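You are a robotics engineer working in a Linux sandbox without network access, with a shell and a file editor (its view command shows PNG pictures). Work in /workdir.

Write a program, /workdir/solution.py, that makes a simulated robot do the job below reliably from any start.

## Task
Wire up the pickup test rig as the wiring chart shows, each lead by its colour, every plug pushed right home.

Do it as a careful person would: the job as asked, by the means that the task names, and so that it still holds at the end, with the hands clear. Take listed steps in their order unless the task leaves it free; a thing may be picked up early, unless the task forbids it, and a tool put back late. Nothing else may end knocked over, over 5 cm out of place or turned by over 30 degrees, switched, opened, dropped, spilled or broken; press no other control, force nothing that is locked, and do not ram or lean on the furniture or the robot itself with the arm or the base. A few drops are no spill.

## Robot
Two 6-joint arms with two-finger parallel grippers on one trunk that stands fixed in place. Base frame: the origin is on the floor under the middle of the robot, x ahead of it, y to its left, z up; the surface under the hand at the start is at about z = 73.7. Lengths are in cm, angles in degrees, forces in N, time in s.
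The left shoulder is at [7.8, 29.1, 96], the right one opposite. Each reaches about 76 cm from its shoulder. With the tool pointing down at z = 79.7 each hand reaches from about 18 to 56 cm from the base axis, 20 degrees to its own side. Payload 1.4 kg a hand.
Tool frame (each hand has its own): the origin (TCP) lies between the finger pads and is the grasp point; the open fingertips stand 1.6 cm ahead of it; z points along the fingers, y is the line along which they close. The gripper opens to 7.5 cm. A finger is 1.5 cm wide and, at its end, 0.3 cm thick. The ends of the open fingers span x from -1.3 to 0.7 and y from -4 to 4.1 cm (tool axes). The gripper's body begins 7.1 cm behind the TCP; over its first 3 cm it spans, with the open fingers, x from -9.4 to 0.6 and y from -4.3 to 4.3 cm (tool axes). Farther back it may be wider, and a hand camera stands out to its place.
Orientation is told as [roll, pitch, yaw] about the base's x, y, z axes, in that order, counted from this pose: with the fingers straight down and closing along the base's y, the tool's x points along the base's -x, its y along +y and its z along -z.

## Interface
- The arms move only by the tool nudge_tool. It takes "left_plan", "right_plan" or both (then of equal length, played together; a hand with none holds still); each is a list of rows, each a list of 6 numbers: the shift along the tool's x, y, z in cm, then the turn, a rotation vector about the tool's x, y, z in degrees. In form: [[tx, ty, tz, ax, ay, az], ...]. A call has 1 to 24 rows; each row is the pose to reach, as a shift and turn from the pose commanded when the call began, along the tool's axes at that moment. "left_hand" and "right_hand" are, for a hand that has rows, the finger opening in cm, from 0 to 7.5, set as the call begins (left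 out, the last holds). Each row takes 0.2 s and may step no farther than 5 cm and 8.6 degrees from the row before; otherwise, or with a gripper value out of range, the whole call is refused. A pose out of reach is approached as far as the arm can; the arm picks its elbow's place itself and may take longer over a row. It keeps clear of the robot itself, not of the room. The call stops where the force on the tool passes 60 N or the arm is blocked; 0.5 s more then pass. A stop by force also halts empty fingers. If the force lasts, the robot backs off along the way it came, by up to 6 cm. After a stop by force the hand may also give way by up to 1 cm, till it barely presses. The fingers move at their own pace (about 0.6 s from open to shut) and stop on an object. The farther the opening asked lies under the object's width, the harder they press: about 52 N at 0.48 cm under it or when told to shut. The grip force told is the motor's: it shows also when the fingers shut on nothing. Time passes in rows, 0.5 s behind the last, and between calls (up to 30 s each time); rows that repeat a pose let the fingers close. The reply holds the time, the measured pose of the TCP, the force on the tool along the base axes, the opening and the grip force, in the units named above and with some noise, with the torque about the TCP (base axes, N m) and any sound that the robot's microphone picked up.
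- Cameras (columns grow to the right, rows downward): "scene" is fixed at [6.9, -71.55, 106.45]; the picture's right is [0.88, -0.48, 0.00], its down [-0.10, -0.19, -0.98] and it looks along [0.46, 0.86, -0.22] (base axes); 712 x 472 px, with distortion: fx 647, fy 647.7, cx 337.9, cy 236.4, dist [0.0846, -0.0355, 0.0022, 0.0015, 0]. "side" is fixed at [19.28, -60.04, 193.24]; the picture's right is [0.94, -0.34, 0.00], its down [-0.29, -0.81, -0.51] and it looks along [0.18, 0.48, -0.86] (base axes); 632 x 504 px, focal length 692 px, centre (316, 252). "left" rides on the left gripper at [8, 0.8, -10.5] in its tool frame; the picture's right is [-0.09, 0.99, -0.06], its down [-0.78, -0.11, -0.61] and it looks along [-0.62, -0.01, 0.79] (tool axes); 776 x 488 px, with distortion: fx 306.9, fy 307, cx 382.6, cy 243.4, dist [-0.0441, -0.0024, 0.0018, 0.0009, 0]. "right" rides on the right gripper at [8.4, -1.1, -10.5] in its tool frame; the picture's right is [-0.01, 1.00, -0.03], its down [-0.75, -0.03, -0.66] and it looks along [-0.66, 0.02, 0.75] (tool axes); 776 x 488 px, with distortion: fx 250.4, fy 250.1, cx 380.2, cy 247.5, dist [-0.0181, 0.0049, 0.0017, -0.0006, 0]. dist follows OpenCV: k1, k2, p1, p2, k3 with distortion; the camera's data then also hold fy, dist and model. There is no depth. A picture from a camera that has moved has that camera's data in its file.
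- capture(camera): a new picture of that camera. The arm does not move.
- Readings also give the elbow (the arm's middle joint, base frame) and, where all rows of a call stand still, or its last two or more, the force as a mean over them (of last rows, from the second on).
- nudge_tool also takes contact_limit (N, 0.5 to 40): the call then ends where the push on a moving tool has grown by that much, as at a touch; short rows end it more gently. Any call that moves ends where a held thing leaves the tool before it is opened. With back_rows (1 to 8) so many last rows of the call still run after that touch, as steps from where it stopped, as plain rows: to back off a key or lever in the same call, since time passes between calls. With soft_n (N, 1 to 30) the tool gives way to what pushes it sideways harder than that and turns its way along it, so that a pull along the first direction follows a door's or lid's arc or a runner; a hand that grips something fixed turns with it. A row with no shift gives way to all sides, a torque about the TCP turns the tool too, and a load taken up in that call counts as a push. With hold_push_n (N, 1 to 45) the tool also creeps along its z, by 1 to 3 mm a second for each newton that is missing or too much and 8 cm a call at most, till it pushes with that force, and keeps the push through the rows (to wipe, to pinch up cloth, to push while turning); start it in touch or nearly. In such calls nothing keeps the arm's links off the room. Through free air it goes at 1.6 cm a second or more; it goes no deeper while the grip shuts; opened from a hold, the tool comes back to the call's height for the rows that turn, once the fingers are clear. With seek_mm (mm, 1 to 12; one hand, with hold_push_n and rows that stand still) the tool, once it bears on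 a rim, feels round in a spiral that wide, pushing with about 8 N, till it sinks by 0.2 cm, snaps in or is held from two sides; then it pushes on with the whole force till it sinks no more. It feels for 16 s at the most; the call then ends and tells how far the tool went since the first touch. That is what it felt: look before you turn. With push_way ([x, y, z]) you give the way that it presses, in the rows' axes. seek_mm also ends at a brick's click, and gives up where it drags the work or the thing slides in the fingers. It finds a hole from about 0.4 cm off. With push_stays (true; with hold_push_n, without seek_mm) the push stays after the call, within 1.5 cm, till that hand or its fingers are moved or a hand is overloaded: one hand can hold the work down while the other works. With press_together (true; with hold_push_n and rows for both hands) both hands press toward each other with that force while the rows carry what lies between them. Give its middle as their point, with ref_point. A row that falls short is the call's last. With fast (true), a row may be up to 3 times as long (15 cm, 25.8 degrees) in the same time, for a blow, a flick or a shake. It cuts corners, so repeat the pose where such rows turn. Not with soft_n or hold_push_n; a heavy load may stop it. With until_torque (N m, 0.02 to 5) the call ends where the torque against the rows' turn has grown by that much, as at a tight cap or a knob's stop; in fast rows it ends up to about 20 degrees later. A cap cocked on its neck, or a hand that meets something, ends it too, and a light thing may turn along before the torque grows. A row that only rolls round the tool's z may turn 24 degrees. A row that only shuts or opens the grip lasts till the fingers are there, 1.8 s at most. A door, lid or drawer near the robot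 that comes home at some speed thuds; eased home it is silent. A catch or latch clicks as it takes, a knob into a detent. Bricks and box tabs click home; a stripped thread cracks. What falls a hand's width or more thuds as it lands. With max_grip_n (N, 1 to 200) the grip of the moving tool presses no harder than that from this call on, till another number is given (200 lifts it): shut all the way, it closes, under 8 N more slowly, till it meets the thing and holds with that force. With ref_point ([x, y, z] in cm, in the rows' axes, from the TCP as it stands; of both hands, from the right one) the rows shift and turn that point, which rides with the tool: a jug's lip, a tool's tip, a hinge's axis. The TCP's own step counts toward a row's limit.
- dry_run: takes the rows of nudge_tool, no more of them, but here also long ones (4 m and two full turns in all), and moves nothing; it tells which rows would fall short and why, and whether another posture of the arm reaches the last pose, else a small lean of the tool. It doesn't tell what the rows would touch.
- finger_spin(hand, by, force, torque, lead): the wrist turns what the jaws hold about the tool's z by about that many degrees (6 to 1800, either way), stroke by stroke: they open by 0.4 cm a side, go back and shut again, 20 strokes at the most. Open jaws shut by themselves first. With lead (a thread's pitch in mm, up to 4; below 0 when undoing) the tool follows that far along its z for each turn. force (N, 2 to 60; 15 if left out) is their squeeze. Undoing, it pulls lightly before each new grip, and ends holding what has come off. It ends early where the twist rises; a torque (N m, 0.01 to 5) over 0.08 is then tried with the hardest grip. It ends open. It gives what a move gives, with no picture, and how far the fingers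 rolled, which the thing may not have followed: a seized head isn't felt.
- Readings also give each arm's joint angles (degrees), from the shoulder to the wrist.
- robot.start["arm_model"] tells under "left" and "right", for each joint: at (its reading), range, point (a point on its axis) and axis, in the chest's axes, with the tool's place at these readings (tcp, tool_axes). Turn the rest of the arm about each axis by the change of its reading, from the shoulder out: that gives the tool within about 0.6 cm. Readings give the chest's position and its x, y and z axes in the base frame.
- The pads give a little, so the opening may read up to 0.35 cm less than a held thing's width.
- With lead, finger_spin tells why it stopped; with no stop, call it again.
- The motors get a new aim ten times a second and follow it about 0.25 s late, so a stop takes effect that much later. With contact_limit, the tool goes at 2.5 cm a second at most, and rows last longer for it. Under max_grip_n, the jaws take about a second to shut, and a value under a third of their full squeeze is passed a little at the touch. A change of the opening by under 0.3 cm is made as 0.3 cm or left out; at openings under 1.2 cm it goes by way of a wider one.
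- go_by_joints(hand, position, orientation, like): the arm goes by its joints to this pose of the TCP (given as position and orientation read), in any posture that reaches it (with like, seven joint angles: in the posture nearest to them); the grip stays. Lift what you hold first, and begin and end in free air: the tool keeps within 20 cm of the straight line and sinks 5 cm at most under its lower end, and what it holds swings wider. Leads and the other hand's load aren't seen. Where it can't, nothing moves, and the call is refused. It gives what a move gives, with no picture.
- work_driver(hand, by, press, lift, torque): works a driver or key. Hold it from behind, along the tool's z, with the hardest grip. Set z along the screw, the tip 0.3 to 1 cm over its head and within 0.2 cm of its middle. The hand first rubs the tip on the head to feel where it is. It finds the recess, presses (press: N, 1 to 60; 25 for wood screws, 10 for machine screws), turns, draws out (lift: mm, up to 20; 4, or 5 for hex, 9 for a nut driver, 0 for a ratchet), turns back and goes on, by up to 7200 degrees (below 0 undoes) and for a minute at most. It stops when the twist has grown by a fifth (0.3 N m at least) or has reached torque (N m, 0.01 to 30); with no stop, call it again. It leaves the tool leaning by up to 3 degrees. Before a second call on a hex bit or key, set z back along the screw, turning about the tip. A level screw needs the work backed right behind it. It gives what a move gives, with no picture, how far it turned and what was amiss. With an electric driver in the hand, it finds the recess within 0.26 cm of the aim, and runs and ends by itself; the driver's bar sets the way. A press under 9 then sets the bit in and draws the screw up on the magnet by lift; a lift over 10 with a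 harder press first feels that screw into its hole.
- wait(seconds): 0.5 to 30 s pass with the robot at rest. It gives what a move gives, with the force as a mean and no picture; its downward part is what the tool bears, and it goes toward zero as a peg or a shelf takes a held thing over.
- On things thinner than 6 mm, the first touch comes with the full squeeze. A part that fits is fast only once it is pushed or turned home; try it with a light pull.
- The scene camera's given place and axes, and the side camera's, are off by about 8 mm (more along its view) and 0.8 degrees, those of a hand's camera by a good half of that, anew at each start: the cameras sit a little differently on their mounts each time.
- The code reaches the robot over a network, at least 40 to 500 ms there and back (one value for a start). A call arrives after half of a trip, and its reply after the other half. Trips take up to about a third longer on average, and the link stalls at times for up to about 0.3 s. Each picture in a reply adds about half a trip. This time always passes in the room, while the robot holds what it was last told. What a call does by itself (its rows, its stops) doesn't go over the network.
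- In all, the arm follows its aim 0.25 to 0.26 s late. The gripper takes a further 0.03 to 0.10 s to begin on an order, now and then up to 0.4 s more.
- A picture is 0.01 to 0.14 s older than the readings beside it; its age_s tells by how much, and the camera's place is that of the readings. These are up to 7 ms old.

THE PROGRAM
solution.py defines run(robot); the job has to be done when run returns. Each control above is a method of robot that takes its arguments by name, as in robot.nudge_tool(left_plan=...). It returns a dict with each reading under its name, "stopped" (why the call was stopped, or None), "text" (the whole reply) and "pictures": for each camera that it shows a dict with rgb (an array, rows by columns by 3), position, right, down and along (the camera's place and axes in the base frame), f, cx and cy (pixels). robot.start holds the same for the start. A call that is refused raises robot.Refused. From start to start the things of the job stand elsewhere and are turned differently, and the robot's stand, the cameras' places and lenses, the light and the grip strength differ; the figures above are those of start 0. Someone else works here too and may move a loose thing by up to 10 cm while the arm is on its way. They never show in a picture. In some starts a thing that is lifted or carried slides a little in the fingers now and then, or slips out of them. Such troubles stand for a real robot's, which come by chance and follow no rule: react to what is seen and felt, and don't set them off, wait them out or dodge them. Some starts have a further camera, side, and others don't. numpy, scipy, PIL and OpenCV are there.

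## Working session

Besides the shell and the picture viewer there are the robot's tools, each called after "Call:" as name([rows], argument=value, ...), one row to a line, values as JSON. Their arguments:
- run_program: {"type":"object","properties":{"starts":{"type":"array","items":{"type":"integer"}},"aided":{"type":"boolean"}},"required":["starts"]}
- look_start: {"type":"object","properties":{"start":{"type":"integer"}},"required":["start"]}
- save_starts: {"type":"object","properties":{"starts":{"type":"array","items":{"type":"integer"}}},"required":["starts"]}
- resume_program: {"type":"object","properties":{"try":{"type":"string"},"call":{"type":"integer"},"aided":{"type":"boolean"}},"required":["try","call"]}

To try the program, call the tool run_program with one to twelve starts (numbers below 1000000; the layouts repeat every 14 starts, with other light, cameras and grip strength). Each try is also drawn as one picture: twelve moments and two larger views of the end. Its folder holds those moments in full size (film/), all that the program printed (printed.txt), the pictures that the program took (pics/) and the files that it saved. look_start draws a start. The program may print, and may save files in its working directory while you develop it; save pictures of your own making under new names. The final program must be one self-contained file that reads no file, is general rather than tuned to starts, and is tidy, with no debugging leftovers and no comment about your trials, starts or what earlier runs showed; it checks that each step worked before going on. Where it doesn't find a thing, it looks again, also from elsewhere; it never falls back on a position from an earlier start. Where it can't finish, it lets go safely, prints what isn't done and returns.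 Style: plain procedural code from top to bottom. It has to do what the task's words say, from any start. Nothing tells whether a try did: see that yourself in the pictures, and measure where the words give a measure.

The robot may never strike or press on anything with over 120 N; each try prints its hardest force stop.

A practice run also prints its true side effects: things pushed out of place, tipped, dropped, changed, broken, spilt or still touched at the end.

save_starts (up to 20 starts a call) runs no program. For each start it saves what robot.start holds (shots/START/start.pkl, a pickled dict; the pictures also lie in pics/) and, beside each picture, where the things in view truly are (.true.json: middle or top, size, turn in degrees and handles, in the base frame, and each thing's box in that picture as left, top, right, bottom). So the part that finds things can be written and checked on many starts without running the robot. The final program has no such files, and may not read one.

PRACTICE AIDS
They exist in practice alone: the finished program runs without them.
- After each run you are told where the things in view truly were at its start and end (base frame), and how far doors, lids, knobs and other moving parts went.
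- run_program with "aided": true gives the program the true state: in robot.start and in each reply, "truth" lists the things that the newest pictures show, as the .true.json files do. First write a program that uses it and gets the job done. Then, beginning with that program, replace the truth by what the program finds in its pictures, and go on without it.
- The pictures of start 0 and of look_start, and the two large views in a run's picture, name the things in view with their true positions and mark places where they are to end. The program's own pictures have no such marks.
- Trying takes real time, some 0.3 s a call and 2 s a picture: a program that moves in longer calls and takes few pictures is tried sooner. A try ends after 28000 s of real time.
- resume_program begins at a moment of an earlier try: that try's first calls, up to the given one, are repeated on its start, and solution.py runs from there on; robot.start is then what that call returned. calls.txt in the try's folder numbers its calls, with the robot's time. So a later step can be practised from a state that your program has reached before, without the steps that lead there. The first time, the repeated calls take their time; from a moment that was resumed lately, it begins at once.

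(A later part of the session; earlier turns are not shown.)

Call:
run_program(starts=[106,60,61,62,74,75,76,56,69,67], aided=true)

```text
start 106: the program ran to its end; ended at 1310 s after 981 calls; force stops 0; side effects: none; picture: runs/035_start106/film.png
truly, at the start (base frame, cm): red lead middle [36.6, 53.8, 75.4]; red jack plug middle [27.9, 50.3, 75.3], turned 96.0 degrees; red jack plug middle [26.3, 52.7, 75.3], turned 99.0 degrees; yellow lead middle [39.6, -4.0, 75.0]; yellow jack plug middle [29.6, 6.2, 75.3], turned 30.0 degrees; yellow jack plug middle [33.1, 8.1, 75.3], turned 34.0 degrees; green lead middle [27.2, -4.5, 75.0]; green jack plug middle [19.6, 12.0, 75.3], turned -137.0 degrees; green jack plug middle [19.0, 6.5, 75.3], turned -30.0 degrees; blue lead middle [35.4, 39.6, 76.2]; blue jack plug middle [31.9, 42.2, 75.5], turned -77.0 degrees; blue jack plug middle [24.2, 45.9, 75.4], turned -157.0 degrees; white lead middle [34.9, 25.7, 75.5]; white jack plug middle [23.7, 23.2, 75.4], turned 87.0 degrees; white jack plug middle [23.4, 31.5, 75.4], turned 77.0 degrees
truly, at the end (base frame, cm): red lead middle [41.7, 24.4, 77.3]; red jack plug middle [48.0, 19.2, 78.9], turned -95.0 degrees; red jack plug middle [49.1, 31.1, 78.9], turned -95.0 degrees; yellow lead middle [41.2, 28.2, 77.0]; yellow jack plug middle [47.6, 14.5, 78.9], turned -95.0 degrees; yellow jack plug middle [49.6, 37.1, 78.9], turned -93.0 degrees; green lead middle [33.9, 24.6, 75.8]; green jack plug middle [50.1, 43.1, 78.9], turned 84.0 degrees; green jack plug middle [47.2, 9.8, 78.9], turned -94.0 degrees; blue lead middle [40.8, -0.9, 77.2]; blue jack plug middle [46.4, -6.1, 78.9], turned 85.0 degrees; blue jack plug middle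 [47.2, 3.9, 78.9], turned 81.0 degrees; white lead middle [42.0, -16.0, 77.0]; white jack plug middle [45.0, -21.7, 78.9], turned -95.0 degrees; white jack plug middle [45.9, -11.4, 78.9], turned -94.0 degrees; cream pickup box middle [32.1, 66.5, 76.4], turned -68.0 degrees
All ten plugs are home.; real 2160 s, cpu 66 s, calls 982;

start 60: the program ran to its end; ended at 1530 s after 1107 calls; force stops 0; side effects: none; picture: runs/035_start60/film.png
truly, at the start (base frame, cm): red lead middle [35.7, 37.8, 74.8]; red jack plug middle [25.9, 37.3, 74.5], turned 75.0 degrees; red jack plug middle [26.3, 40.5, 74.5], turned 107.0 degrees; yellow lead middle [28.6, -29.6, 74.3]; yellow jack plug middle [22.2, -19.4, 74.5], turned -95.0 degrees; yellow jack plug middle [27.7, -15.4, 74.5], turned 23.0 degrees; green lead middle [28.9, -17.5, 74.3]; green jack plug middle [23.2, -2.4, 74.5], turned 19.0 degrees; green jack plug middle [29.5, 2.6, 74.5], turned 19.0 degrees; blue lead middle [34.7, 28.4, 74.4]; blue jack plug middle [24.4, 29.1, 74.6], turned 42.0 degrees; blue jack plug middle [24.0, 34.7, 74.6], turned 81.0 degrees; white lead middle [36.3, 23.9, 74.5]; white jack plug middle [27.5, 16.3, 74.6], turned 123.0 degrees; white jack plug middle [25.3, 19.6, 74.6], turned 123.0 degrees; cream pickup box middle [30.5, 55.6, 75.7], turned -112.0 degrees
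truly, at the end (base frame, cm): red lead middle [38.0, 14.3, 75.9]; red jack plug middle [45.1, 7.6, 78.1], turned -95.0 degrees; red jack plug middle [46.3, 19.6, 78.1], turned -94.0 degrees; yellow lead middle [39.8, 9.3, 76.2]; yellow jack plug middle [46.9, 25.6, 78.1], turned 83.0 degrees; yellow jack plug middle [44.7, 2.9, 78.1], turned -99.0 degrees; green lead middle [33.2, 14.9, 75.0]; green jack plug middle [44.2, -1.7, 78.1], turned -95.0 degrees; green jack plug middle [47.4, 31.5, 78.1], turned -92.0 degrees; blue lead middle [36.7, -13.4, 77.1]; blue jack plug middle [43.1, -17.6, 78.1], turned -95.0 degrees; blue jack plug middle [44.2, -7.6, 78.1], turned 84.0 degrees; white lead middle [35.5, -23.8, 76.7]; white jack plug middle [42.7, -23.0, 78.1], turned -93.0 degrees; white jack plug middle [41.7, -33.2, 78.1], turned -95.0 degrees; cream pickup box middle [30.5, 55.6, 75.7], turned -112.0 degrees
All ten plugs are home.; real 2692 s, cpu 68 s, calls 1108;

start 61: the program ran to its end; ended at 1412 s after 1041 calls; force stops 0; side effects: none; picture: runs/035_start61/film.png
truly, at the start (base frame, cm): red lead middle [36.9, 32.7, 75.4]; red jack plug middle [25.9, 34.2, 75.5], turned 79.0 degrees; red jack plug middle [29.1, 35.6, 75.4], turned 86.0 degrees; yellow lead middle [33.9, -34.7, 75.2]; yellow jack plug middle [40.3, -22.2, 75.4], turned -39.0 degrees; yellow jack plug middle [43.4, -24.7, 75.4], turned -36.0 degrees; green lead middle [29.1, -20.9, 75.1]; green jack plug middle [29.3, -2.9, 75.4], turned -3.0 degrees; green jack plug middle [36.5, -5.9, 75.4], turned -72.0 degrees; blue lead middle [37.3, 22.5, 75.5]; blue jack plug middle [24.4, 21.9, 75.6], turned 89.0 degrees; blue jack plug middle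 [27.8, 27.2, 75.6], turned 75.0 degrees; white lead middle [42.2, 5.5, 75.4]; white jack plug middle [29.8, 6.0, 75.6], turned 69.0 degrees; white jack plug middle [34.3, 15.7, 75.6], turned 51.0 degrees
truly, at the end (base frame, cm): red lead middle [44.1, 8.9, 77.0]; red jack plug middle [51.5, 1.9, 79.1], turned -95.0 degrees; red jack plug middle [52.5, 13.8, 79.0], turned -94.0 degrees; yellow lead middle [39.7, 8.8, 77.3]; yellow jack plug middle [51.0, -2.8, 79.1], turned -94.0 degrees; yellow jack plug middle [53.1, 19.8, 79.0], turned -95.0 degrees; green lead middle [36.9, 7.3, 76.0]; green jack plug middle [53.6, 25.8, 79.0], turned -93.0 degrees; green jack plug middle [50.6, -7.5, 79.1], turned -91.0 degrees; blue lead middle [43.1, -16.1, 77.2]; blue jack plug middle [50.6, -13.4, 79.1], turned -95.0 degrees; blue jack plug middle [49.7, -23.4, 79.1], turned -93.0 degrees; white lead middle [41.7, -30.6, 77.0]; white jack plug middle [48.2, -39.0, 79.1], turned 84.0 degrees; white jack plug middle [49.2, -28.8, 79.1], turned -95.0 degrees; cream pickup box middle [37.0, 50.7, 76.7], turned -125.0 degrees
All ten plugs are home.; real 2332 s, cpu 63 s, calls 1042;

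start 62: the program ran to its end; ended at 1821 s after 1353 calls; force stops 0; side effects: none; picture: runs/035_start62/film.png
truly, at the start (base frame, cm): red lead middle [26.5, 44.9, 75.4]; red jack plug middle [15.7, 46.6, 75.6], turned 74.0 degrees; red jack plug middle [18.5, 48.9, 75.5], turned 84.0 degrees; yellow lead middle [31.3, -15.3, 75.4]; yellow jack plug middle [33.1, -0.8, 75.5], turned -11.0 degrees; yellow jack plug middle [34.0, -2.7, 75.5], turned -2.0 degrees; green lead middle [24.3, -7.6, 75.2]; green jack plug middle [16.5, 6.1, 75.5], turned 2.0 degrees; green jack plug middle [20.4, 12.0, 75.5], turned 41.0 degrees; blue lead middle [33.0, 34.9, 75.8]; blue jack plug middle [19.2, 36.2, 75.7], turned 80.0 degrees; blue jack plug middle [25.8, 39.0, 75.7], turned 67.0 degrees; white lead middle [33.2, 26.0, 75.8]; white jack plug middle [23.2, 23.3, 75.7], turned 59.0 degrees; white jack plug middle [21.4, 32.5, 75.7], turned 74.0 degrees; cream pickup box middle [26.9, 63.7, 76.7], turned -97.0 degrees
truly, at the end (base frame, cm): red lead middle [35.3, 24.0, 77.2]; red jack plug middle [44.2, 16.9, 79.2], turned 89.0 degrees; red jack plug middle [44.4, 28.9, 79.2], turned 89.0 degrees; yellow lead middle [32.5, 22.2, 76.7]; yellow jack plug middle [44.1, 12.2, 79.2], turned -92.0 degrees; yellow jack plug middle [44.5, 34.9, 79.2], turned 91.0 degrees; green lead middle [34.3, 16.0, 77.2]; green jack plug middle [44.6, 40.9, 79.1], turned 91.0 degrees; green jack plug middle [44.0, 7.5, 79.2], turned -90.0 degrees; blue lead middle [35.5, -2.4, 77.2]; blue jack plug middle [44.4, 1.6, 79.2], turned -90.0 degrees; blue jack plug middle [44.3, -8.4, 79.2], turned -91.0 degrees; white lead middle [37.0, -24.1, 77.3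]; white jack plug middle [44.0, -24.1, 79.2], turned -90.0 degrees; white jack plug middle [44.2, -13.8, 79.2], turned -91.0 degrees; cream pickup box middle [26.9, 63.7, 76.7], turned -97.0 degrees
All ten plugs are home.; real 3205 s, cpu 82 s, calls 1354;

start 74: the program ran to its end; ended at 1292 s after 958 calls; force stops 0; side effects: none; picture: runs/035_start74/film.png
truly, at the start (base frame, cm): red lead middle [35.7, 37.8, 74.8]; red jack plug middle [26.1, 37.3, 74.5], turned 73.0 degrees; red jack plug middle [26.3, 40.4, 74.5], turned 108.0 degrees; yellow lead middle [28.6, -29.6, 74.3]; yellow jack plug middle [22.2, -19.6, 74.5], turned -92.0 degrees; yellow jack plug middle [27.7, -15.4, 74.5], turned 23.0 degrees; green lead middle [28.9, -17.6, 74.3]; green jack plug middle [23.2, -2.6, 74.5], turned 18.0 degrees; green jack plug middle [29.4, 2.6, 74.5], turned 19.0 degrees; blue lead middle [34.6, 28.3, 74.4]; blue jack plug middle [24.6, 29.0, 74.6], turned 37.0 degrees; blue jack plug middle [24.0, 34.7, 74.6], turned 82.0 degrees; white lead middle [36.3, 23.9, 74.5]; white jack plug middle [27.5, 16.3, 74.6], turned 123.0 degrees; white jack plug middle [25.3, 19.6, 74.6], turned 123.0 degrees; wiring chart middle [70.9, 2.0, 88.2], turned -93.0 degrees
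truly, at the end (base frame, cm): red lead middle [37.8, 14.3, 76.1]; red jack plug middle [45.1, 7.6, 78.1], turned -95.0 degrees; red jack plug middle [46.3, 19.6, 78.1], turned -95.0 degrees; yellow lead middle [35.9, 12.3, 75.3]; yellow jack plug middle [44.7, 3.0, 78.1], turned 83.0 degrees; yellow jack plug middle [46.9, 25.5, 78.1], turned 86.0 degrees; green lead middle [32.6, 14.7, 75.0]; green jack plug middle [44.1, -1.7, 78.1], turned -95.0 degrees; green jack plug middle [47.4, 31.5, 78.1], turned -94.0 degrees; blue lead middle [36.4, -16.1, 76.7]; blue jack plug middle [43.2, -17.6, 78.1], turned -95.0 degrees; blue jack plug middle [44.2, -7.7, 78.1], turned -95.0 degrees; white lead middle [34.0, -25.2, 76.5]; white jack plug middle [42.7, -23.0, 78.1], turned -95.0 degrees; white jack plug middle [41.7, -33.2, 78.1], turned 83.0 degrees; cream pickup box middle [30.6, 55.6, 75.7], turned -112.0 degrees
All ten plugs are home.; real 2353 s, cpu 59 s, calls 959;

start 75: the program ran to its end; ended at 1240 s after 833 calls; force stops 0; side effects: none; picture: runs/035_start75/film.png
truly, at the start (base frame, cm): red lead middle [37.0, 32.7, 75.4]; red jack plug middle [26.1, 34.2, 75.5], turned 78.0 degrees; red jack plug middle [29.1, 35.6, 75.4], turned 85.0 degrees; yellow lead middle [33.9, -34.7, 75.2]; yellow jack plug middle [40.3, -22.2, 75.4], turned -39.0 degrees; yellow jack plug middle [43.4, -24.7, 75.4], turned -37.0 degrees; green lead middle [29.1, -20.9, 75.1]; green jack plug middle [29.3, -2.8, 75.4], turned -3.0 degrees; green jack plug middle [36.5, -5.8, 75.4], turned -70.0 degrees; blue lead middle [37.3, 22.3, 75.5]; blue jack plug middle [24.7, 22.0, 75.6], turned 87.0 degrees; blue jack plug middle [27.5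, 27.3, 75.6], turned 72.0 degrees; white lead middle [42.2, 5.5, 75.4]; white jack plug middle [29.8, 5.9, 75.6], turned 70.0 degrees; white jack plug middle [34.3, 15.6, 75.6], turned 50.0 degrees
truly, at the end (base frame, cm): red lead middle [44.0, 8.6, 77.2]; red jack plug middle [51.5, 1.9, 79.1], turned -95.0 degrees; red jack plug middle [52.5, 13.8, 79.1], turned -95.0 degrees; yellow lead middle [40.0, 8.4, 76.5]; yellow jack plug middle [51.0, -2.8, 79.1], turned -93.0 degrees; yellow jack plug middle [53.1, 19.8, 79.1], turned 86.0 degrees; green lead middle [36.9, 7.2, 76.0]; green jack plug middle [53.6, 25.8, 79.0], turned -91.0 degrees; green jack plug middle [50.6, -7.5, 79.1], turned -89.0 degrees; blue lead middle [43.2, -15.8, 76.9]; blue jack plug middle [49.7, -23.4, 79.1], turned 85.0 degrees; blue jack plug middle [50.6, -13.4, 79.1], turned -95.0 degrees; white lead middle [43.1, -29.8, 76.8]; white jack plug middle [48.3, -39.0, 79.1], turned 85.0 degrees; white jack plug middle [49.2, -28.8, 79.1], turned -95.0 degrees; cream pickup box middle [37.0, 50.7, 76.7], turned -125.0 degrees
All ten plugs are home.; real 2013 s, cpu 54 s, calls 834;

start 76: the program ran to its end; ended at 1437 s after 1039 calls; force stops 0; side effects: none; picture: runs/035_start76/film.png
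truly, at the start (base frame, cm): red lead middle [26.5, 44.9, 75.4]; red jack plug middle [15.8, 46.6, 75.6], turned 74.0 degrees; red jack plug middle [18.6, 48.9, 75.5], turned 85.0 degrees; yellow lead middle [31.3, -15.3, 75.4]; yellow jack plug middle [33.1, -0.8, 75.5], turned -11.0 degrees; yellow jack plug middle [34.0, -2.7, 75.5], turned -3.0 degrees; green lead middle [24.3, -7.6, 75.2]; green jack plug middle [16.5, 6.1, 75.5], turned 2.0 degrees; green jack plug middle [20.4, 12.0, 75.5], turned 41.0 degrees; blue lead middle [32.5, 35.0, 75.7]; blue jack plug middle [18.7, 35.9, 75.7], turned 81.0 degrees; blue jack plug middle [25.3, 39.4, 75.7], turned 63.0 degrees; white lead middle [33.1, 26.0, 75.8]; white jack plug middle [22.9, 23.2, 75.7], turned 60.0 degrees; white jack plug middle [21.4, 32.5, 75.7], turned 75.0 degrees
truly, at the end (base frame, cm): red lead middle [41.8, 23.8, 77.7]; red jack plug middle [44.3, 28.9, 79.2], turned -91.0 degrees; red jack plug middle [44.1, 16.9, 79.2], turned 89.0 degrees; yellow lead middle [36.7, 17.3, 76.8]; yellow jack plug middle [44.5, 34.9, 79.2], turned -90.0 degrees; yellow jack plug middle [44.1, 12.2, 79.2], turned -91.0 degrees; green lead middle [32.8, 22.6, 76.3]; green jack plug middle [44.6, 40.9, 79.2], turned 89.0 degrees; green jack plug middle [43.9, 7.5, 79.1], turned 86.0 degrees; blue lead middle [36.0, -2.3, 77.4]; blue jack plug middle [44.4, 1.6, 79.2], turned -91.0 degrees; blue jack plug middle [44.3, -8.4, 79.2], turned -91.0 degrees; white lead middle [33.7, -18.1, 77.7]; white jack plug middle [44.0, -24.1, 79.2], turned -91.0 degrees; white jack plug middle [44.2, -13.8, 79.2], turned -91.0 degrees; cream pickup box middle [26.9, 63.7, 76.7], turned -97.0 degrees
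All ten plugs are home.; real 2537 s, cpu 68 s, calls 1040;

start 56: the program did not end by itself; ended at 1086 s after 684 calls; force stops 0; side effects: none; picture: runs/035_start56/film.png
truly, at the start (base frame, cm): red lead middle [31.8, 39.3, 74.1]; red jack plug middle [21.2, 38.0, 74.3], turned 90.0 degrees; red jack plug middle [22.9, 42.4, 74.2], turned 80.0 degrees; yellow lead middle [42.1, -24.2, 74.1]; yellow jack plug middle [33.6, -12.9, 74.2], turned 51.0 degrees; yellow jack plug middle [42.8, -10.6, 74.2], turned 9.0 degrees; green lead middle [45.6, -15.2, 74.0]; green jack plug middle [37.0, -1.5, 74.2], turned -117.0 degrees; green jack plug middle [36.6, 1.2, 74.2], turned 37.0 degrees; blue lead middle [37.9, 32.5, 74.6]; blue jack plug middle [29.9, 28.9, 74.4], turned 58.0 degrees; blue jack plug middle [25.0, 32.7, 74.4], turned 104.0 degrees; white lead middle [38.9, 13.9, 74.1]; white jack plug middle [28.0, 18.2, 74.4], turned 61.0 degrees; white jack plug middle [30.1, 21.8, 74.4], turned 60.0 degrees
truly, at the end (base frame, cm): red lead middle [42.9, 19.8, 75.8]; red jack plug middle [51.4, 26.3, 77.9], turned -84.0 degrees; red jack plug middle [52.5, 14.4, 77.9], turned -84.0 degrees; yellow lead middle [39.7, -11.4, 74.2]; yellow jack plug middle [41.3, 9.1, 74.2], turned -25.0 degrees; yellow jack plug middle [43.7, -10.2, 74.2], turned -158.0 degrees; green lead middle [45.4, -15.4, 74.0]; green jack plug middle [35.6, -2.1, 74.2], turned -113.0 degrees; green jack plug middle [37.1, 1.4, 74.2], turned 28.0 degrees; blue lead middle [47.7, -2.7, 75.9]; blue jack plug middle [54.5, -0.8, 77.9], turned 47.0 degrees; blue jack plug middle [55.5, -10.8, 77.9], turned 98.0 degrees; white lead middle [47.0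, -23.5, 76.1]; white jack plug middle [57.0, -26.4, 77.9], turned -84.0 degrees; white jack plug middle [56.0, -16.2, 77.9], turned -84.0 degrees; cream pickup box middle [28.1, 60.0, 75.4], turned -69.0 degrees

start 69: the program ran to its end; ended at 1452 s after 1055 calls; force stops 1, the hardest at 60 N; side effects: none; picture: runs/035_start69/film.png
truly, at the start (base frame, cm): red lead middle [40.4, 52.7, 74.0]; red jack plug middle [34.6, 51.3, 73.8], turned 134.0 degrees; red jack plug middle [29.3, 51.0, 73.8], turned 75.0 degrees; yellow lead middle [25.3, -19.1, 73.6]; yellow jack plug middle [20.6, -9.3, 73.8], turned 20.0 degrees; yellow jack plug middle [34.3, -4.1, 73.8], turned -36.0 degrees; green lead middle [28.5, -16.0, 73.6]; green jack plug middle [23.0, 1.4, 73.8], turned 13.0 degrees; green jack plug middle [26.9, 2.2, 73.8], turned 13.0 degrees; blue lead middle [32.5, 44.0, 73.7]; blue jack plug middle [21.1, 42.0, 74.0], turned 94.0 degrees; blue jack plug middle [20.8, 46.0, 74.0], turned 93.0 degrees; white lead middle [39.5, 35.7, 74.1]; white jack plug middle [27.9, 29.5, 74.0], turned 102.0 degrees; white jack plug middle [28.6, 38.3, 74.0], turned 100.0 degrees
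truly, at the end (base frame, cm): red lead middle [39.8, 30.1, 76.2]; red jack plug middle [45.1, 35.1, 77.5], turned -86.0 degrees; red jack plug middle [45.8, 23.1, 77.5], turned 94.0 degrees; yellow lead middle [39.8, 23.5, 76.8]; yellow jack plug middle [46.0, 18.5, 77.5], turned -85.0 degrees; yellow jack plug middle [44.7, 41.1, 77.5], turned -86.0 degrees; green lead middle [36.3, 25.7, 74.8]; green jack plug middle [46.3, 13.8, 77.5], turned 93.0 degrees; green jack plug middle [44.4, 47.1, 77.4], turned -81.0 degrees; blue lead middle [40.3, 4.9, 75.3]; blue jack plug middle [47.7, -2.1, 77.5], turned 93.0 degrees; blue jack plug middle [47.1, 7.9, 77.5], turned -87.0 degrees; white lead middle [45.4, -15.7, 75.5]; white jack plug middle [48.6, -17.8, 77.4], turned -86.0 degrees; white jack plug middle [48.0, -7.5, 77.5], turned -86.0 degrees; cream pickup box middle [23.2, 70.3, 75.1], turned -33.0 degrees
All ten plugs are home.; real 2559 s, cpu 63 s, calls 1056;

start 67: the program ran to its end; ended at 1469 s after 1074 calls; force stops 0; side effects: none; picture: runs/035_start67/film.png
truly, at the start (base frame, cm): red lead middle [39.6, 52.7, 75.7]; red jack plug middle [33.7, 44.3, 75.6], turned 133.0 degrees; red jack plug middle [31.4, 47.8, 75.5], turned 123.0 degrees; yellow lead middle [29.4, -14.4, 75.5]; yellow jack plug middle [31.9, -2.3, 75.5], turned -8.0 degrees; yellow jack plug middle [34.3, -0.2, 75.5], turned -18.0 degrees; green lead middle [28.0, -23.5, 75.2]; green jack plug middle [22.0, -6.0, 75.5], turned 32.0 degrees; green jack plug middle [28.4, -6.4, 75.5], turned -3.0 degrees; blue lead middle [34.4, 38.8, 75.6]; blue jack plug middle [26.8, 34.3, 75.7], turned 98.0 degrees; blue jack plug middle [20.6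, 36.7, 75.7], turned 104.0 degrees; white lead middle [39.1, 23.7, 75.7]; white jack plug middle [28.7, 17.1, 75.7], turned 87.0 degrees; white jack plug middle [28.3, 22.8, 75.7], turned 115.0 degrees; cream pickup box middle [28.3, 64.5, 76.7], turned -49.0 degrees
truly, at the end (base frame, cm): red lead middle [40.9, 22.2, 76.6]; red jack plug middle [48.0, 28.6, 79.2], turned -86.0 degrees; red jack plug middle [48.3, 16.6, 79.2], turned -86.0 degrees; yellow lead middle [37.8, 28.3, 76.6]; yellow jack plug middle [47.8, 34.6, 79.2], turned -87.0 degrees; yellow jack plug middle [48.4, 11.9, 79.2], turned -88.0 degrees; green lead middle [39.8, 22.8, 77.2]; green jack plug middle [48.5, 7.2, 79.2], turned -87.0 degrees; green jack plug middle [47.7, 40.6, 79.1], turned -86.0 degrees; blue lead middle [42.0, -0.9, 77.1]; blue jack plug middle [49.4, -8.6, 79.2], turned 92.0 degrees; blue jack plug middle [49.2, 1.4, 79.2], turned -89.0 degrees; white lead middle [42.8, -16.7, 77.0]; white jack plug middle [49.6, -14.0, 79.2], turned -84.0 degrees; white jack plug middle [49.8, -24.3, 79.2], turned 90.0 degrees; cream pickup box middle [28.3, 64.5, 76.7], turned -49.0 degrees
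All ten plugs are home.; real 2570 s, cpu 63 s, calls 1075;
```

```bash
cd /workdir; ls -la runs/035_start56 | head -30; tail -12 runs/035_start56/dbg.txt | cut -c1-200; cat runs/035_start56/printed.txt | tail -5; tail -3 runs/035_start56/calls.txt | cut -c1-200; free -m; cat /sys/fs/cgroup/memory.max /sys/fs/cgroup/memory.peak /sys/fs/cgroup/memory.events 2>/dev/null; df -h /workdir | tail -1; dmesg 2>/dev/null | tail -5
```

```text
total 11536
drwxr-xr-x   4 agent agent    4096 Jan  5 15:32 .
drwxr-xr-x 104 agent agent    4096 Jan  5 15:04 ..
-rw-r--r--   1 agent agent   14886 Jan  1  1970 calls.txt
-rw-r--r--   1 agent agent   21147 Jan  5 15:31 dbg.txt
-rw-r--r--   1 agent agent 8283142 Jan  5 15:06 faces.pkz
drwxr-xr-x   2 agent agent    4096 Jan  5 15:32 film
-rw-r--r--   1 agent agent 1695041 Jan  1  1970 film.png
drwxr-xr-x   2 agent agent   12288 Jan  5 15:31 pics
-rw-r--r--   1 agent agent       0 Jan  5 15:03 printed.txt
-rw-r--r--   1 agent agent   89799 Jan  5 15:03 solution.py
-rw-r--r--   1 agent agent   92339 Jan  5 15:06 state0099.pkz
-rw-r--r--   1 agent agent   92481 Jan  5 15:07 state0126.pkz
-rw-r--r--   1 agent agent   91442 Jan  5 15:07 state0138.pkz
-rw-r--r--   1 agent agent   91807 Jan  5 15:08 state0153.pkz
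-rw-r--r--   1 agent agent   92054 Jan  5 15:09 state0188.pkz
-rw-r--r--   1 agent agent   92560 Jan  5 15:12 state0237.pkz
-rw-r--r--   1 agent agent   92160 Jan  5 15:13 state0260.pkz
-rw-r--r--   1 agent agent   91313 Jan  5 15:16 state0324.pkz
-rw-r--r--   1 agent agent   90912 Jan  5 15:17 state0350.pkz
-rw-r--r--   1 agent agent   89416 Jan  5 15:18 state0377.pkz
-rw-r--r--   1 agent agent   89766 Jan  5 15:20 state0426.pkz
-rw-r--r--   1 agent agent   89787 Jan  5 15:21 state0457.pkz
-rw-r--r--   1 agent agent   90261 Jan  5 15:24 state0506.pkz
-rw-r--r--   1 agent agent   89908 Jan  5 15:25 state0532.pkz
-rw-r--r--   1 agent agent   89136 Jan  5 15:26 state0576.pkz
-rw-r--r--   1 agent agent   90037 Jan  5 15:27 state0599.pkz
-rw-r--r--   1 agent agent   90347 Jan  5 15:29 state0641.pkz
-rw-r--r--   1 agent agent   91926 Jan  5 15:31 state0676.pkz
  seen yellow [ 43.26 -10.6   74.21] 97 s0.94 #654
  grip {'tilt': 15.0, 'reversed': 1.0, 'roll': 0.0, 'radius': 0.55, 'aside': 0.0, 'along': 0.0, 'opening': 2.5, 'crowding': 0.0} TRUE [33.6, -12.6, 74.2] 132 90
    down 0.1 [-0.01 -0.07  0.57] [0.3 0.3 4. ]
    down 0.6 [ 0.01 -0.05  0.55] [-0.1  1.3  4.8]
  width 0.97
  gathered 0.94 [ 0.7  1.  -0.4]
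  carried 0.94 [ 0.7 -0.5  0.1]

== step ('yellow', 1) #676 t 1069.4 cpu 52
  seen yellow [41.29  9.48 74.21] 66 s0.98 #679
  seen yellow [43.87 -9.9  74.21] 114 s0.95 #679
  seen yellow [38.28 -1.81 74.21] -100 s0.16 #679
682 1080.5 s dry_run
683 1085.1 s nudge_tool
684 1085.3 s capture
               total        used        free      shared  buff/cache   available
Mem:            3983         361        3568          13         299        3622
Swap:              0           0           0
/dev/vda        252G   19G   64G  23% /
```

```bash
cd /workdir && grep -n -B22 -A10 "NOTE stop\|stopped\|force" runs/035_start69/dbg.txt | cut -c1-190 | head -60; grep -c NOTE runs/035_start*/dbg.txt
```

```text
171-    push 17 reached 2.21 [2.74 0.51 0.41] [-19.3  -1.4   2.3] 1.28 TRUE [46.1, 7.8, 77.5] 4 89
172-    sway 0.34
173-  gap selector OUT 0.9 [1.58 0.93] (42, 43) #345 TRUE [46.1, 7.8, 77.4] 3 90
174-  hold (61, 35, 44)
175-   tip [ 0.75 -1.97  2.77] (41, 43) err [ 0.11 -0.02 -0.08] #349 TRUE [46.1, 7.8, 77.4] 3 90
176-    push 0 reached 0.00 [ 2.13 -0.14  0.35] [-1.9  0.2  1.1] 1.28 TRUE [46.1, 7.9, 77.4] 2 91
177-    push 15 reached 0.00 [2.55 0.3  0.66] [-18.4  -0.9   2.8] 1.28 TRUE [46.2, 7.8, 77.4] 3 90
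178-    push 18 reached 0.00 [2.84 0.29 0.74] [-16.9  -0.3   0.4] 1.28 TRUE [46.5, 7.8, 77.4] 3 91
179-    push 21 reached 0.00 [3.39 0.34 0.9 ] [-16.6  -3.3  -0.7] 1.28 TRUE [47.0, 7.9, 77.5] 3 90
180-  HEARD ['heard: snap']
181-    push 24 reached 0.00 [3.56 0.35 0.89] [-19.9   0.4  -0.5] 1.29 TRUE [47.1, 7.9, 77.5] 4 90
182-    push 27 reached 0.00 [3.65 0.43 0.96] [-24.8  -2.9   2.7] 1.29 TRUE [47.1, 7.9, 77.5] 3 90
183-  gap selector OUT -0.06 [1.58 0.93] (42, 43) #363 TRUE [47.1, 7.9, 77.4] 3 91
184-
185-== step ('blue', 2) #363 t 492.1 cpu 31
186-  seen blue [23.89 33.98 74.1 ] 113 s0.89 #366
187-  room 0.00
188- plan left [23.89 33.98 74.1 ] tilt 0 rev 1 ->  (array([35. ,  1.5]), 15) cost 26 cpu 31
189-  seen blue [23.97 34.   74.1 ] 113 s0.91 #370
190-  grip {'tilt': 0.0, 'reversed': 1.0, 'roll': 0.0, 'radius': 0.7, 'aside': 0.0, 'along': 0.0, 'opening': 2.8, 'crowding': 0.0} TRUE [23.5, 34.8, 74.0] -66 90
191-    down 0.1 [-0.3   0.05 -0.02] [-1.  -1.4  8. ]
192-    down 0.6 [-0.27  0.07 -0.09] [-2.5 -3.3 17. ]
193:SHORT left stopped in row 1 (left hand): the force on the tool passed its limit at 60 N (the readings are from after the stop); the commanded pose is now the measured one []
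194-
195-== step ('blue', 3) #377 t 513.3 cpu 32
196-  settled [ 0.08 -0.05 -0.03  0.12 -0.09 -0.02] None
197-  seen blue [23.75 34.   74.1 ] 112 s0.90 #381
198-  room 0.00
199- plan left [23.75 34.   74.1 ] tilt 25 rev 0 ->  (array([ 36.5, -12. ]), 0) cost 44 cpu 32
200-  seen blue [23.65 34.14 74.1 ] 112 s0.85 #385
201-  grip {'tilt': 25.0, 'reversed': 0.0, 'roll': 0.0, 'radius': 0.7, 'aside': 0.0, 'along': 0.0, 'opening': 2.8, 'crowding': 0.0} TRUE [23.4, 34.7, 74.0] -67 90
202-    down 0.1 [-0.24 -0.04  0.03] [-1.1 -1.5 11. ]
203-    down 0.6 [-0.22 -0.   -0.03] [-1.7 -4.3 20. ]
runs/035_start106/dbg.txt:0
runs/035_start56/dbg.txt:2
runs/035_start60/dbg.txt:3
runs/035_start61/dbg.txt:4
runs/035_start62/dbg.txt:33
runs/035_start67/dbg.txt:3
runs/035_start69/dbg.txt:0
runs/035_start74/dbg.txt:2
runs/035_start75/dbg.txt:4
runs/035_start76/dbg.txt:4
```

```bash
cd /workdir && cat src/10_motion.py
```

```text
"""Wire up the pickup test rig.

The hand cameras find the row of sockets and measure the arms' errors against it. Each plug is then found by
its colour, laid where it can be gripped from behind, lined up with its socket by sight, and pushed until it
is heard and seen to be home. Lengths are in cm, forces in N, tilts and rolls in degrees, other angles in radians.
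"""

import cv2
import numpy as np
from scipy.optimize import least_squares
from scipy.spatial.transform import Rotation

# The rig: its sockets from left to right, the rows of its chart, and its leads.
SOCKETS = ["BRIDGE", "MIDDLE", "NECK", "A", "B", "C", "selector OUT", "IN", "tuner OUT", "INPUT", "PHONES"]
SOCKET_GAPS = np.array([6.0, 6.0, 12.0, 4.7, 4.7, 5.9, 10.0, 5.4, 10.3, 8.0])
SOCKET_HEIGHT = 4.2
WIRING = [("white", "tuner OUT", "INPUT"), ("blue", "selector OUT", "IN"),
          ("red", "NECK", "A"), ("yellow", "MIDDLE", "B"), ("green", "BRIDGE", "C")]
LONG_LEADS = ("yellow", "green")
SMALL_PLUG = {"radius": 0.55, "half": 1.4, "pin": 1.4, "pin_radius": 0.175, "hold": -0.55}
LARGE_PLUG = {"radius": 0.7, "half": 1.7, "pin": 3.0, "pin_radius": 0.315, "hold": -0.9}
PLUGS = {"red": SMALL_PLUG, "yellow": SMALL_PLUG, "green": SMALL_PLUG, "blue": LARGE_PLUG, "white": LARGE_PLUG}
BOOT_LENGTH, BOOT_RADIUS, CORD_RADIUS = 1.0, 0.33, 0.22
TINTS = {"red": (2, -1, -1), "yellow": (1.2, 0.8, -2), "green": (-1.5, 2, -0.5), "blue": (-1.7, -0.3, 2)}

# The robot: its shape, how its joints give, and how far its arms and cameras may be off.
BENCH_GUESS, TRUNK_FRONT = 74.0, 16.5
UP = np.array([0.0, 0.0, 1.0])
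DOWNWARD = np.diag([-1.0, 1.0, -1.0])
STIFFNESS = np.array([80.0, 80.0, 80.0, 10.0, 10.0, 10.0])
DEAD_BAND = np.radians([0.35, 0.5, -0.45, 0.5, 0.45, 0.4])
MAX_LAG = np.radians([3, 3.5, 4, 8, 8, 8])
MIN_ELBOW = np.radians(22)
FLEX, MAX_BEND = 0.031, 0.44
TOE = np.array([0.5, 0.0, 1.6])
FINGERTIP = (0.5, 0.17, 1.6)
FINGER = [(0.5, 0, 1.6), (0.5, 0.3, 1.6), (-0.5, 0, 1.6), (0.6, 0, -6.5), (0.6, 2.9, -5), (0.6, 2.6, -6.5),
          (-8, 0, -6), (-8, 2.6, -6)]
MOUNT_SPREAD = np.array([0.5, 0.5, 0.5, 0.008, 0.008, 0.008])
ARM_SPREAD = np.r_[np.radians([1, 1, 1, 3, 3, 3]), 0.4, 0.4, 0.4]
ARM_SAG = np.r_[np.radians([0, 0.45, 0.8, 0, 0, 0]), 0.45, 0, 0.15]
CAMERA_PLAY = np.array([0.1, 0.1, 0.1, 0.003, 0.003, 0.003])

# Pictures and the map of the bench.
CELL, FACE_CELL, PATCH = 0.1, 0.05, 11
MIN_SCORE = 0.1
MAP_CORNER, MAP_SIZE = np.array([-20.0, -110.0]), (1200, 2200)

# Gripping and pushing.
PLUG_TILT = 35
HOVER, CARRY = 4.5, 7.5
LOOK_OPENING, PASS_OPENING = 3.8, 2.8
STANDOFF, RUN_UP = 0.6, 2.0
ENTRY_PUSH, MAX_PUSH = 17, 44
SEARCH_PATTERN = [(0, 0), (0, 0.2), (0, -0.2), (0.2, 0), (-0.2, 0), (0, 0.4), (0, -0.4)]


# ---------------------------------------------------------------- geometry

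def frame(rotation, position):
    result = np.eye(4)
    result[:3, :3], result[:3, 3] = rotation, position
    return result


def spin(vector):
    return cv2.Rodrigues(np.asarray(vector, float))[0]


def turn_of(rotation):
    return Rotation.from_matrix(rotation).as_rotvec()


def unit(vector):
    return vector / np.linalg.norm(vector, axis=-1, keepdims=True)


def apply(pose, points):
    return np.asarray(points, float) @ pose[:3, :3].T + pose[:3, 3]


def shifted(pose, shift):
    return frame(pose[:3, :3], pose[:3, 3] + shift)


def heading(yaw):
    return np.stack([np.cos(yaw), np.sin(yaw), 0.0 * yaw], -1)


def wrap(angle):
    return (angle + np.pi) % (2 * np.pi) - np.pi


def ramp(value, low, high):
    return np.clip((value - low) / (high - low), 0, 1)


def hand_pose(place, yaw=0.0, tilt=0.0, point=(0, 0, 0), roll=0.0):
    """Tool pose with a tool point at a place and the fingers tilted ahead by degrees."""
    rotation = spin(UP * yaw) @ spin(np.radians([roll, 0, 0])) @ spin(np.radians([0, -tilt, 0])) @ DOWNWARD
    return frame(rotation, place - rotation @ np.asarray(point, float))


# ---------------------------------------------------------------- arms

def read_pose(reply, name):
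    rotation = Rotation.from_euler("xyz", reply[name + "_orientation"], degrees=True).as_matrix()
    return frame(rotation @ DOWNWARD, reply[name + "_position"])


def make_arm(robot, name):
    start = robot.start
    model, picture = start["arm_model"][name], start["pictures"][name]
    point, axis = np.array(model["point"]), np.array(model["axis"])
    wrist = point[6] + axis[6] * ((point[5] - point[6]) @ axis[6])
    tool = read_pose(start, name)
    lens_axes = Rotation.from_matrix(np.array([picture["right"], picture["down"], picture["along"]]).T)
    arm = {
        "robot": robot, "name": name, "side": 1 if name == "left" else -1,
        "base": np.r_[point[0, :2], point[1, 2]] + start["chest position"],
        "shoulder": np.linalg.norm((point[1] - point[0])[:2]),
        "links": np.linalg.norm([point[3] - point[1], point[4] - point[3], wrist - point[4]], axis=1),
        "wrist": np.array(model["tool_axes"]) @ (wrist - model["tcp"]),
        "offsets": np.zeros(6), "shift": np.zeros(3), "load": [], "parked": False, "adrift": False,
        "snaps": 0, "error": np.zeros(3),
        "mount": np.linalg.inv(tool) @ frame(lens_axes.as_matrix(), picture["position"]),
        "focal": np.array([picture["f"], picture.get("fy", picture["f"])]),
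        "centre": np.array([picture["cx"], picture["cy"]]),
        "dist": np.array(picture.get("dist", np.zeros(5)), float),
        "size": picture["rgb"].shape[:2],
    }
    arm["given_mount"] = arm["mount"]
    take_readings(arm, start)
    arm["aim"] = arm["first_joints"] = arm["joints"]
    limits = np.radians(np.array(model["range"]).T - model["at"])[:, [0, 1, 3, 4, 5, 6]] + arm["joints"]
    limits[:, [0, 4, 5]] = np.outer([-0.5, 0.5], np.ptp(limits[:, [0, 4, 5]], axis=0))
    limits[0, 2] = MIN_ELBOW
    arm["limits"] = limits
    return arm


def take_readings(arm, reply):
    arm["joints"] = inverse(arm, read_pose(reply, arm["name"]))
    arm["opening"] = reply[arm["name"] + "_gripper_width"]
    arm["angles"] = reply[arm["name"] + "_joint angles"]
    arm["snaps"] += "snap" in reply["text"]
    arm["force"] = np.array(reply[arm["name"] + "_force"])


def forward(arm, joints):
    lean, swivel = np.cumsum(joints[1:4]), spin(UP * joints[0])
    rotation = swivel @ spin([0, lean[2], 0]) @ spin([joints[4], 0, 0]) @ spin(UP * joints[5])
    wrist = swivel @ [arm["shoulder"] + arm["links"] @ np.sin(lean), 0, arm["links"] @ np.cos(lean)]
    return frame(rotation, arm["base"] + wrist - rotation @ arm["wrist"])


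def inverse(arm, pose):
    """Joint angles for a tool pose; the elbow comes out straight where it is too far."""
    upper, fore, last = arm["links"]
    wrist = apply(pose, arm["wrist"]) - arm["base"]
    swivel = np.arctan2(wrist[1], wrist[0])
    rotation = spin(-UP * swivel) @ pose[:3, :3]
    lean = np.arctan2(rotation[0, 2], rotation[2, 2]) % (2 * np.pi)
    out = np.hypot(wrist[0], wrist[1]) - arm["shoulder"] - last * np.sin(lean)
    up = wrist[2] - last * np.cos(lean)
    elbow = np.arccos(np.clip((out ** 2 + up ** 2 - upper ** 2 - fore ** 2) / (2 * upper * fore), -1, 1))
    shoulder = np.arctan2(out, up) - np.arctan2(fore * np.sin(elbow), upper + fore * np.cos(elbow))
    return np.array([swivel, shoulder, elbow, lean - shoulder - elbow,
                     -np.arcsin(rotation[1, 2]), np.arctan2(rotation[1, 0], rotation[1, 1])])


def true_pose(arm, joints):
    return shifted(forward(arm, joints + arm["offsets"]), arm["shift"])


def joints_for(arm, pose):
    return inverse(arm, shifted(pose, -arm["shift"])) - arm["offsets"]


def rows_between(arm, origin, path):
    back, rows, turn = np.linalg.inv(forward(arm, origin)), [], np.zeros(3)
    for joints in path:
        step = back @ forward(arm, joints)
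        short = np.degrees(turn_of(step[:3, :3]))
        turn = short if np.linalg.norm(short - turn) <= 180 else short - 360 * unit(short)
        rows.append(np.r_[step[:3, 3], turn].tolist())
    return rows


def subdivide(arm, origin, goal, stride=4.0):
    """Even joint steps from origin to goal, each short enough for one row."""
    count = 1
    while True:
        path = list(np.linspace(origin, goal, count + 1))
        rows = np.array([rows_between(arm, a, [b])[0] for a, b in zip(path, path[1:])])
        excess = max(np.linalg.norm(rows[:, :3], axis=1).max() / stride,
                     np.linalg.norm(rows[:, 3:], axis=1).max() / 8.0)
        if excess <= 1:
            return path[1:]
        count = int(np.ceil(count * excess))


def play(arm, path, opening=None):
    """One call's worth of joint steps. False where the arm was stopped or fell short."""
    grip = {} if opening is None else {arm["name"] + "_hand": float(opening)}
    try:
        reply = arm["robot"].nudge_tool(**{arm["name"] + "_plan": rows_between(arm, arm["aim"], path)}, **grip)
    except arm["robot"].Refused:
        print("NOTE refused", _tb.format_exc()[-200:])  #D
        return False
    take_readings(arm, reply)
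    arm["aim"], arm["parked"] = path[-1], False
    if "heard" in reply["text"]: print("  HEARD", [l for l in reply["text"].split("\n") if "heard" in l])  #D
    if reply["stopped"] or "out of reach" in reply["text"]:
        print("SHORT", arm["name"], reply["stopped"], [l[:150] for l in reply["text"].split("\n") if "out of reach" in l])  #D
        arm["aim"], arm["adrift"] = arm["joints"], True
        return False
    return True


def move(arm, waypoints, opening=None, stride=4.0, pressing=False, rows=24):
    """Go through joint waypoints, so many rows a call. Unless pressing, turn back where something holds the hand."""
    path = [arm["aim"]]
    for goal in waypoints:
        path += subdivide(arm, path[-1], goal, stride)
    for first in range(1, len(path), rows):
        if not play(arm, path[first:first + rows], opening):
            return False
        if not pressing and (np.abs(arm["joints"] - arm["aim"]) > MAX_LAG).any():
            print("NOTE held back", arm["force"], np.degrees(arm["joints"] - arm["aim"]))  #D
            lags = [(np.abs(joints - arm["joints"]) / MAX_LAG).sum() for joints in path[:first + rows]]
            move(arm, [path[max(np.argmin(lags) - 1, 0)]], pressing=True)
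            arm["adrift"] = True
            return False
    return True


def settle(arm):
    """A stop leaves the commanded pose unknown, so command the pose that the arm has."""
    pose = forward(arm, arm["joints"])
    angles = Rotation.from_matrix(pose[:3, :3] @ DOWNWARD).as_euler("xyz", degrees=True)
    try:
        reply = arm["robot"].go_by_joints(hand=arm["name"], position=pose[:3, 3].tolist(),
                                          orientation=angles.tolist(), like=list(arm["angles"]))
    except arm["robot"].Refused:
        print("  SETTLE refused")  #D
        return
    arm["aim"], arm["adrift"] = arm["joints"], bool(reply["stopped"])
    take_readings(arm, reply)
    print("  settled", np.degrees(arm["aim"] - arm["joints"]), reply["stopped"])  #D


def dither(joints):
    """A dying wiggle that leaves every joint in the middle of its friction band."""
    return [joints + DEAD_BAND * size for size in (0, 3, -2.6, 2.2, -1.8, 1.5, -1.2, 0.9, -0.6, 0)]
```

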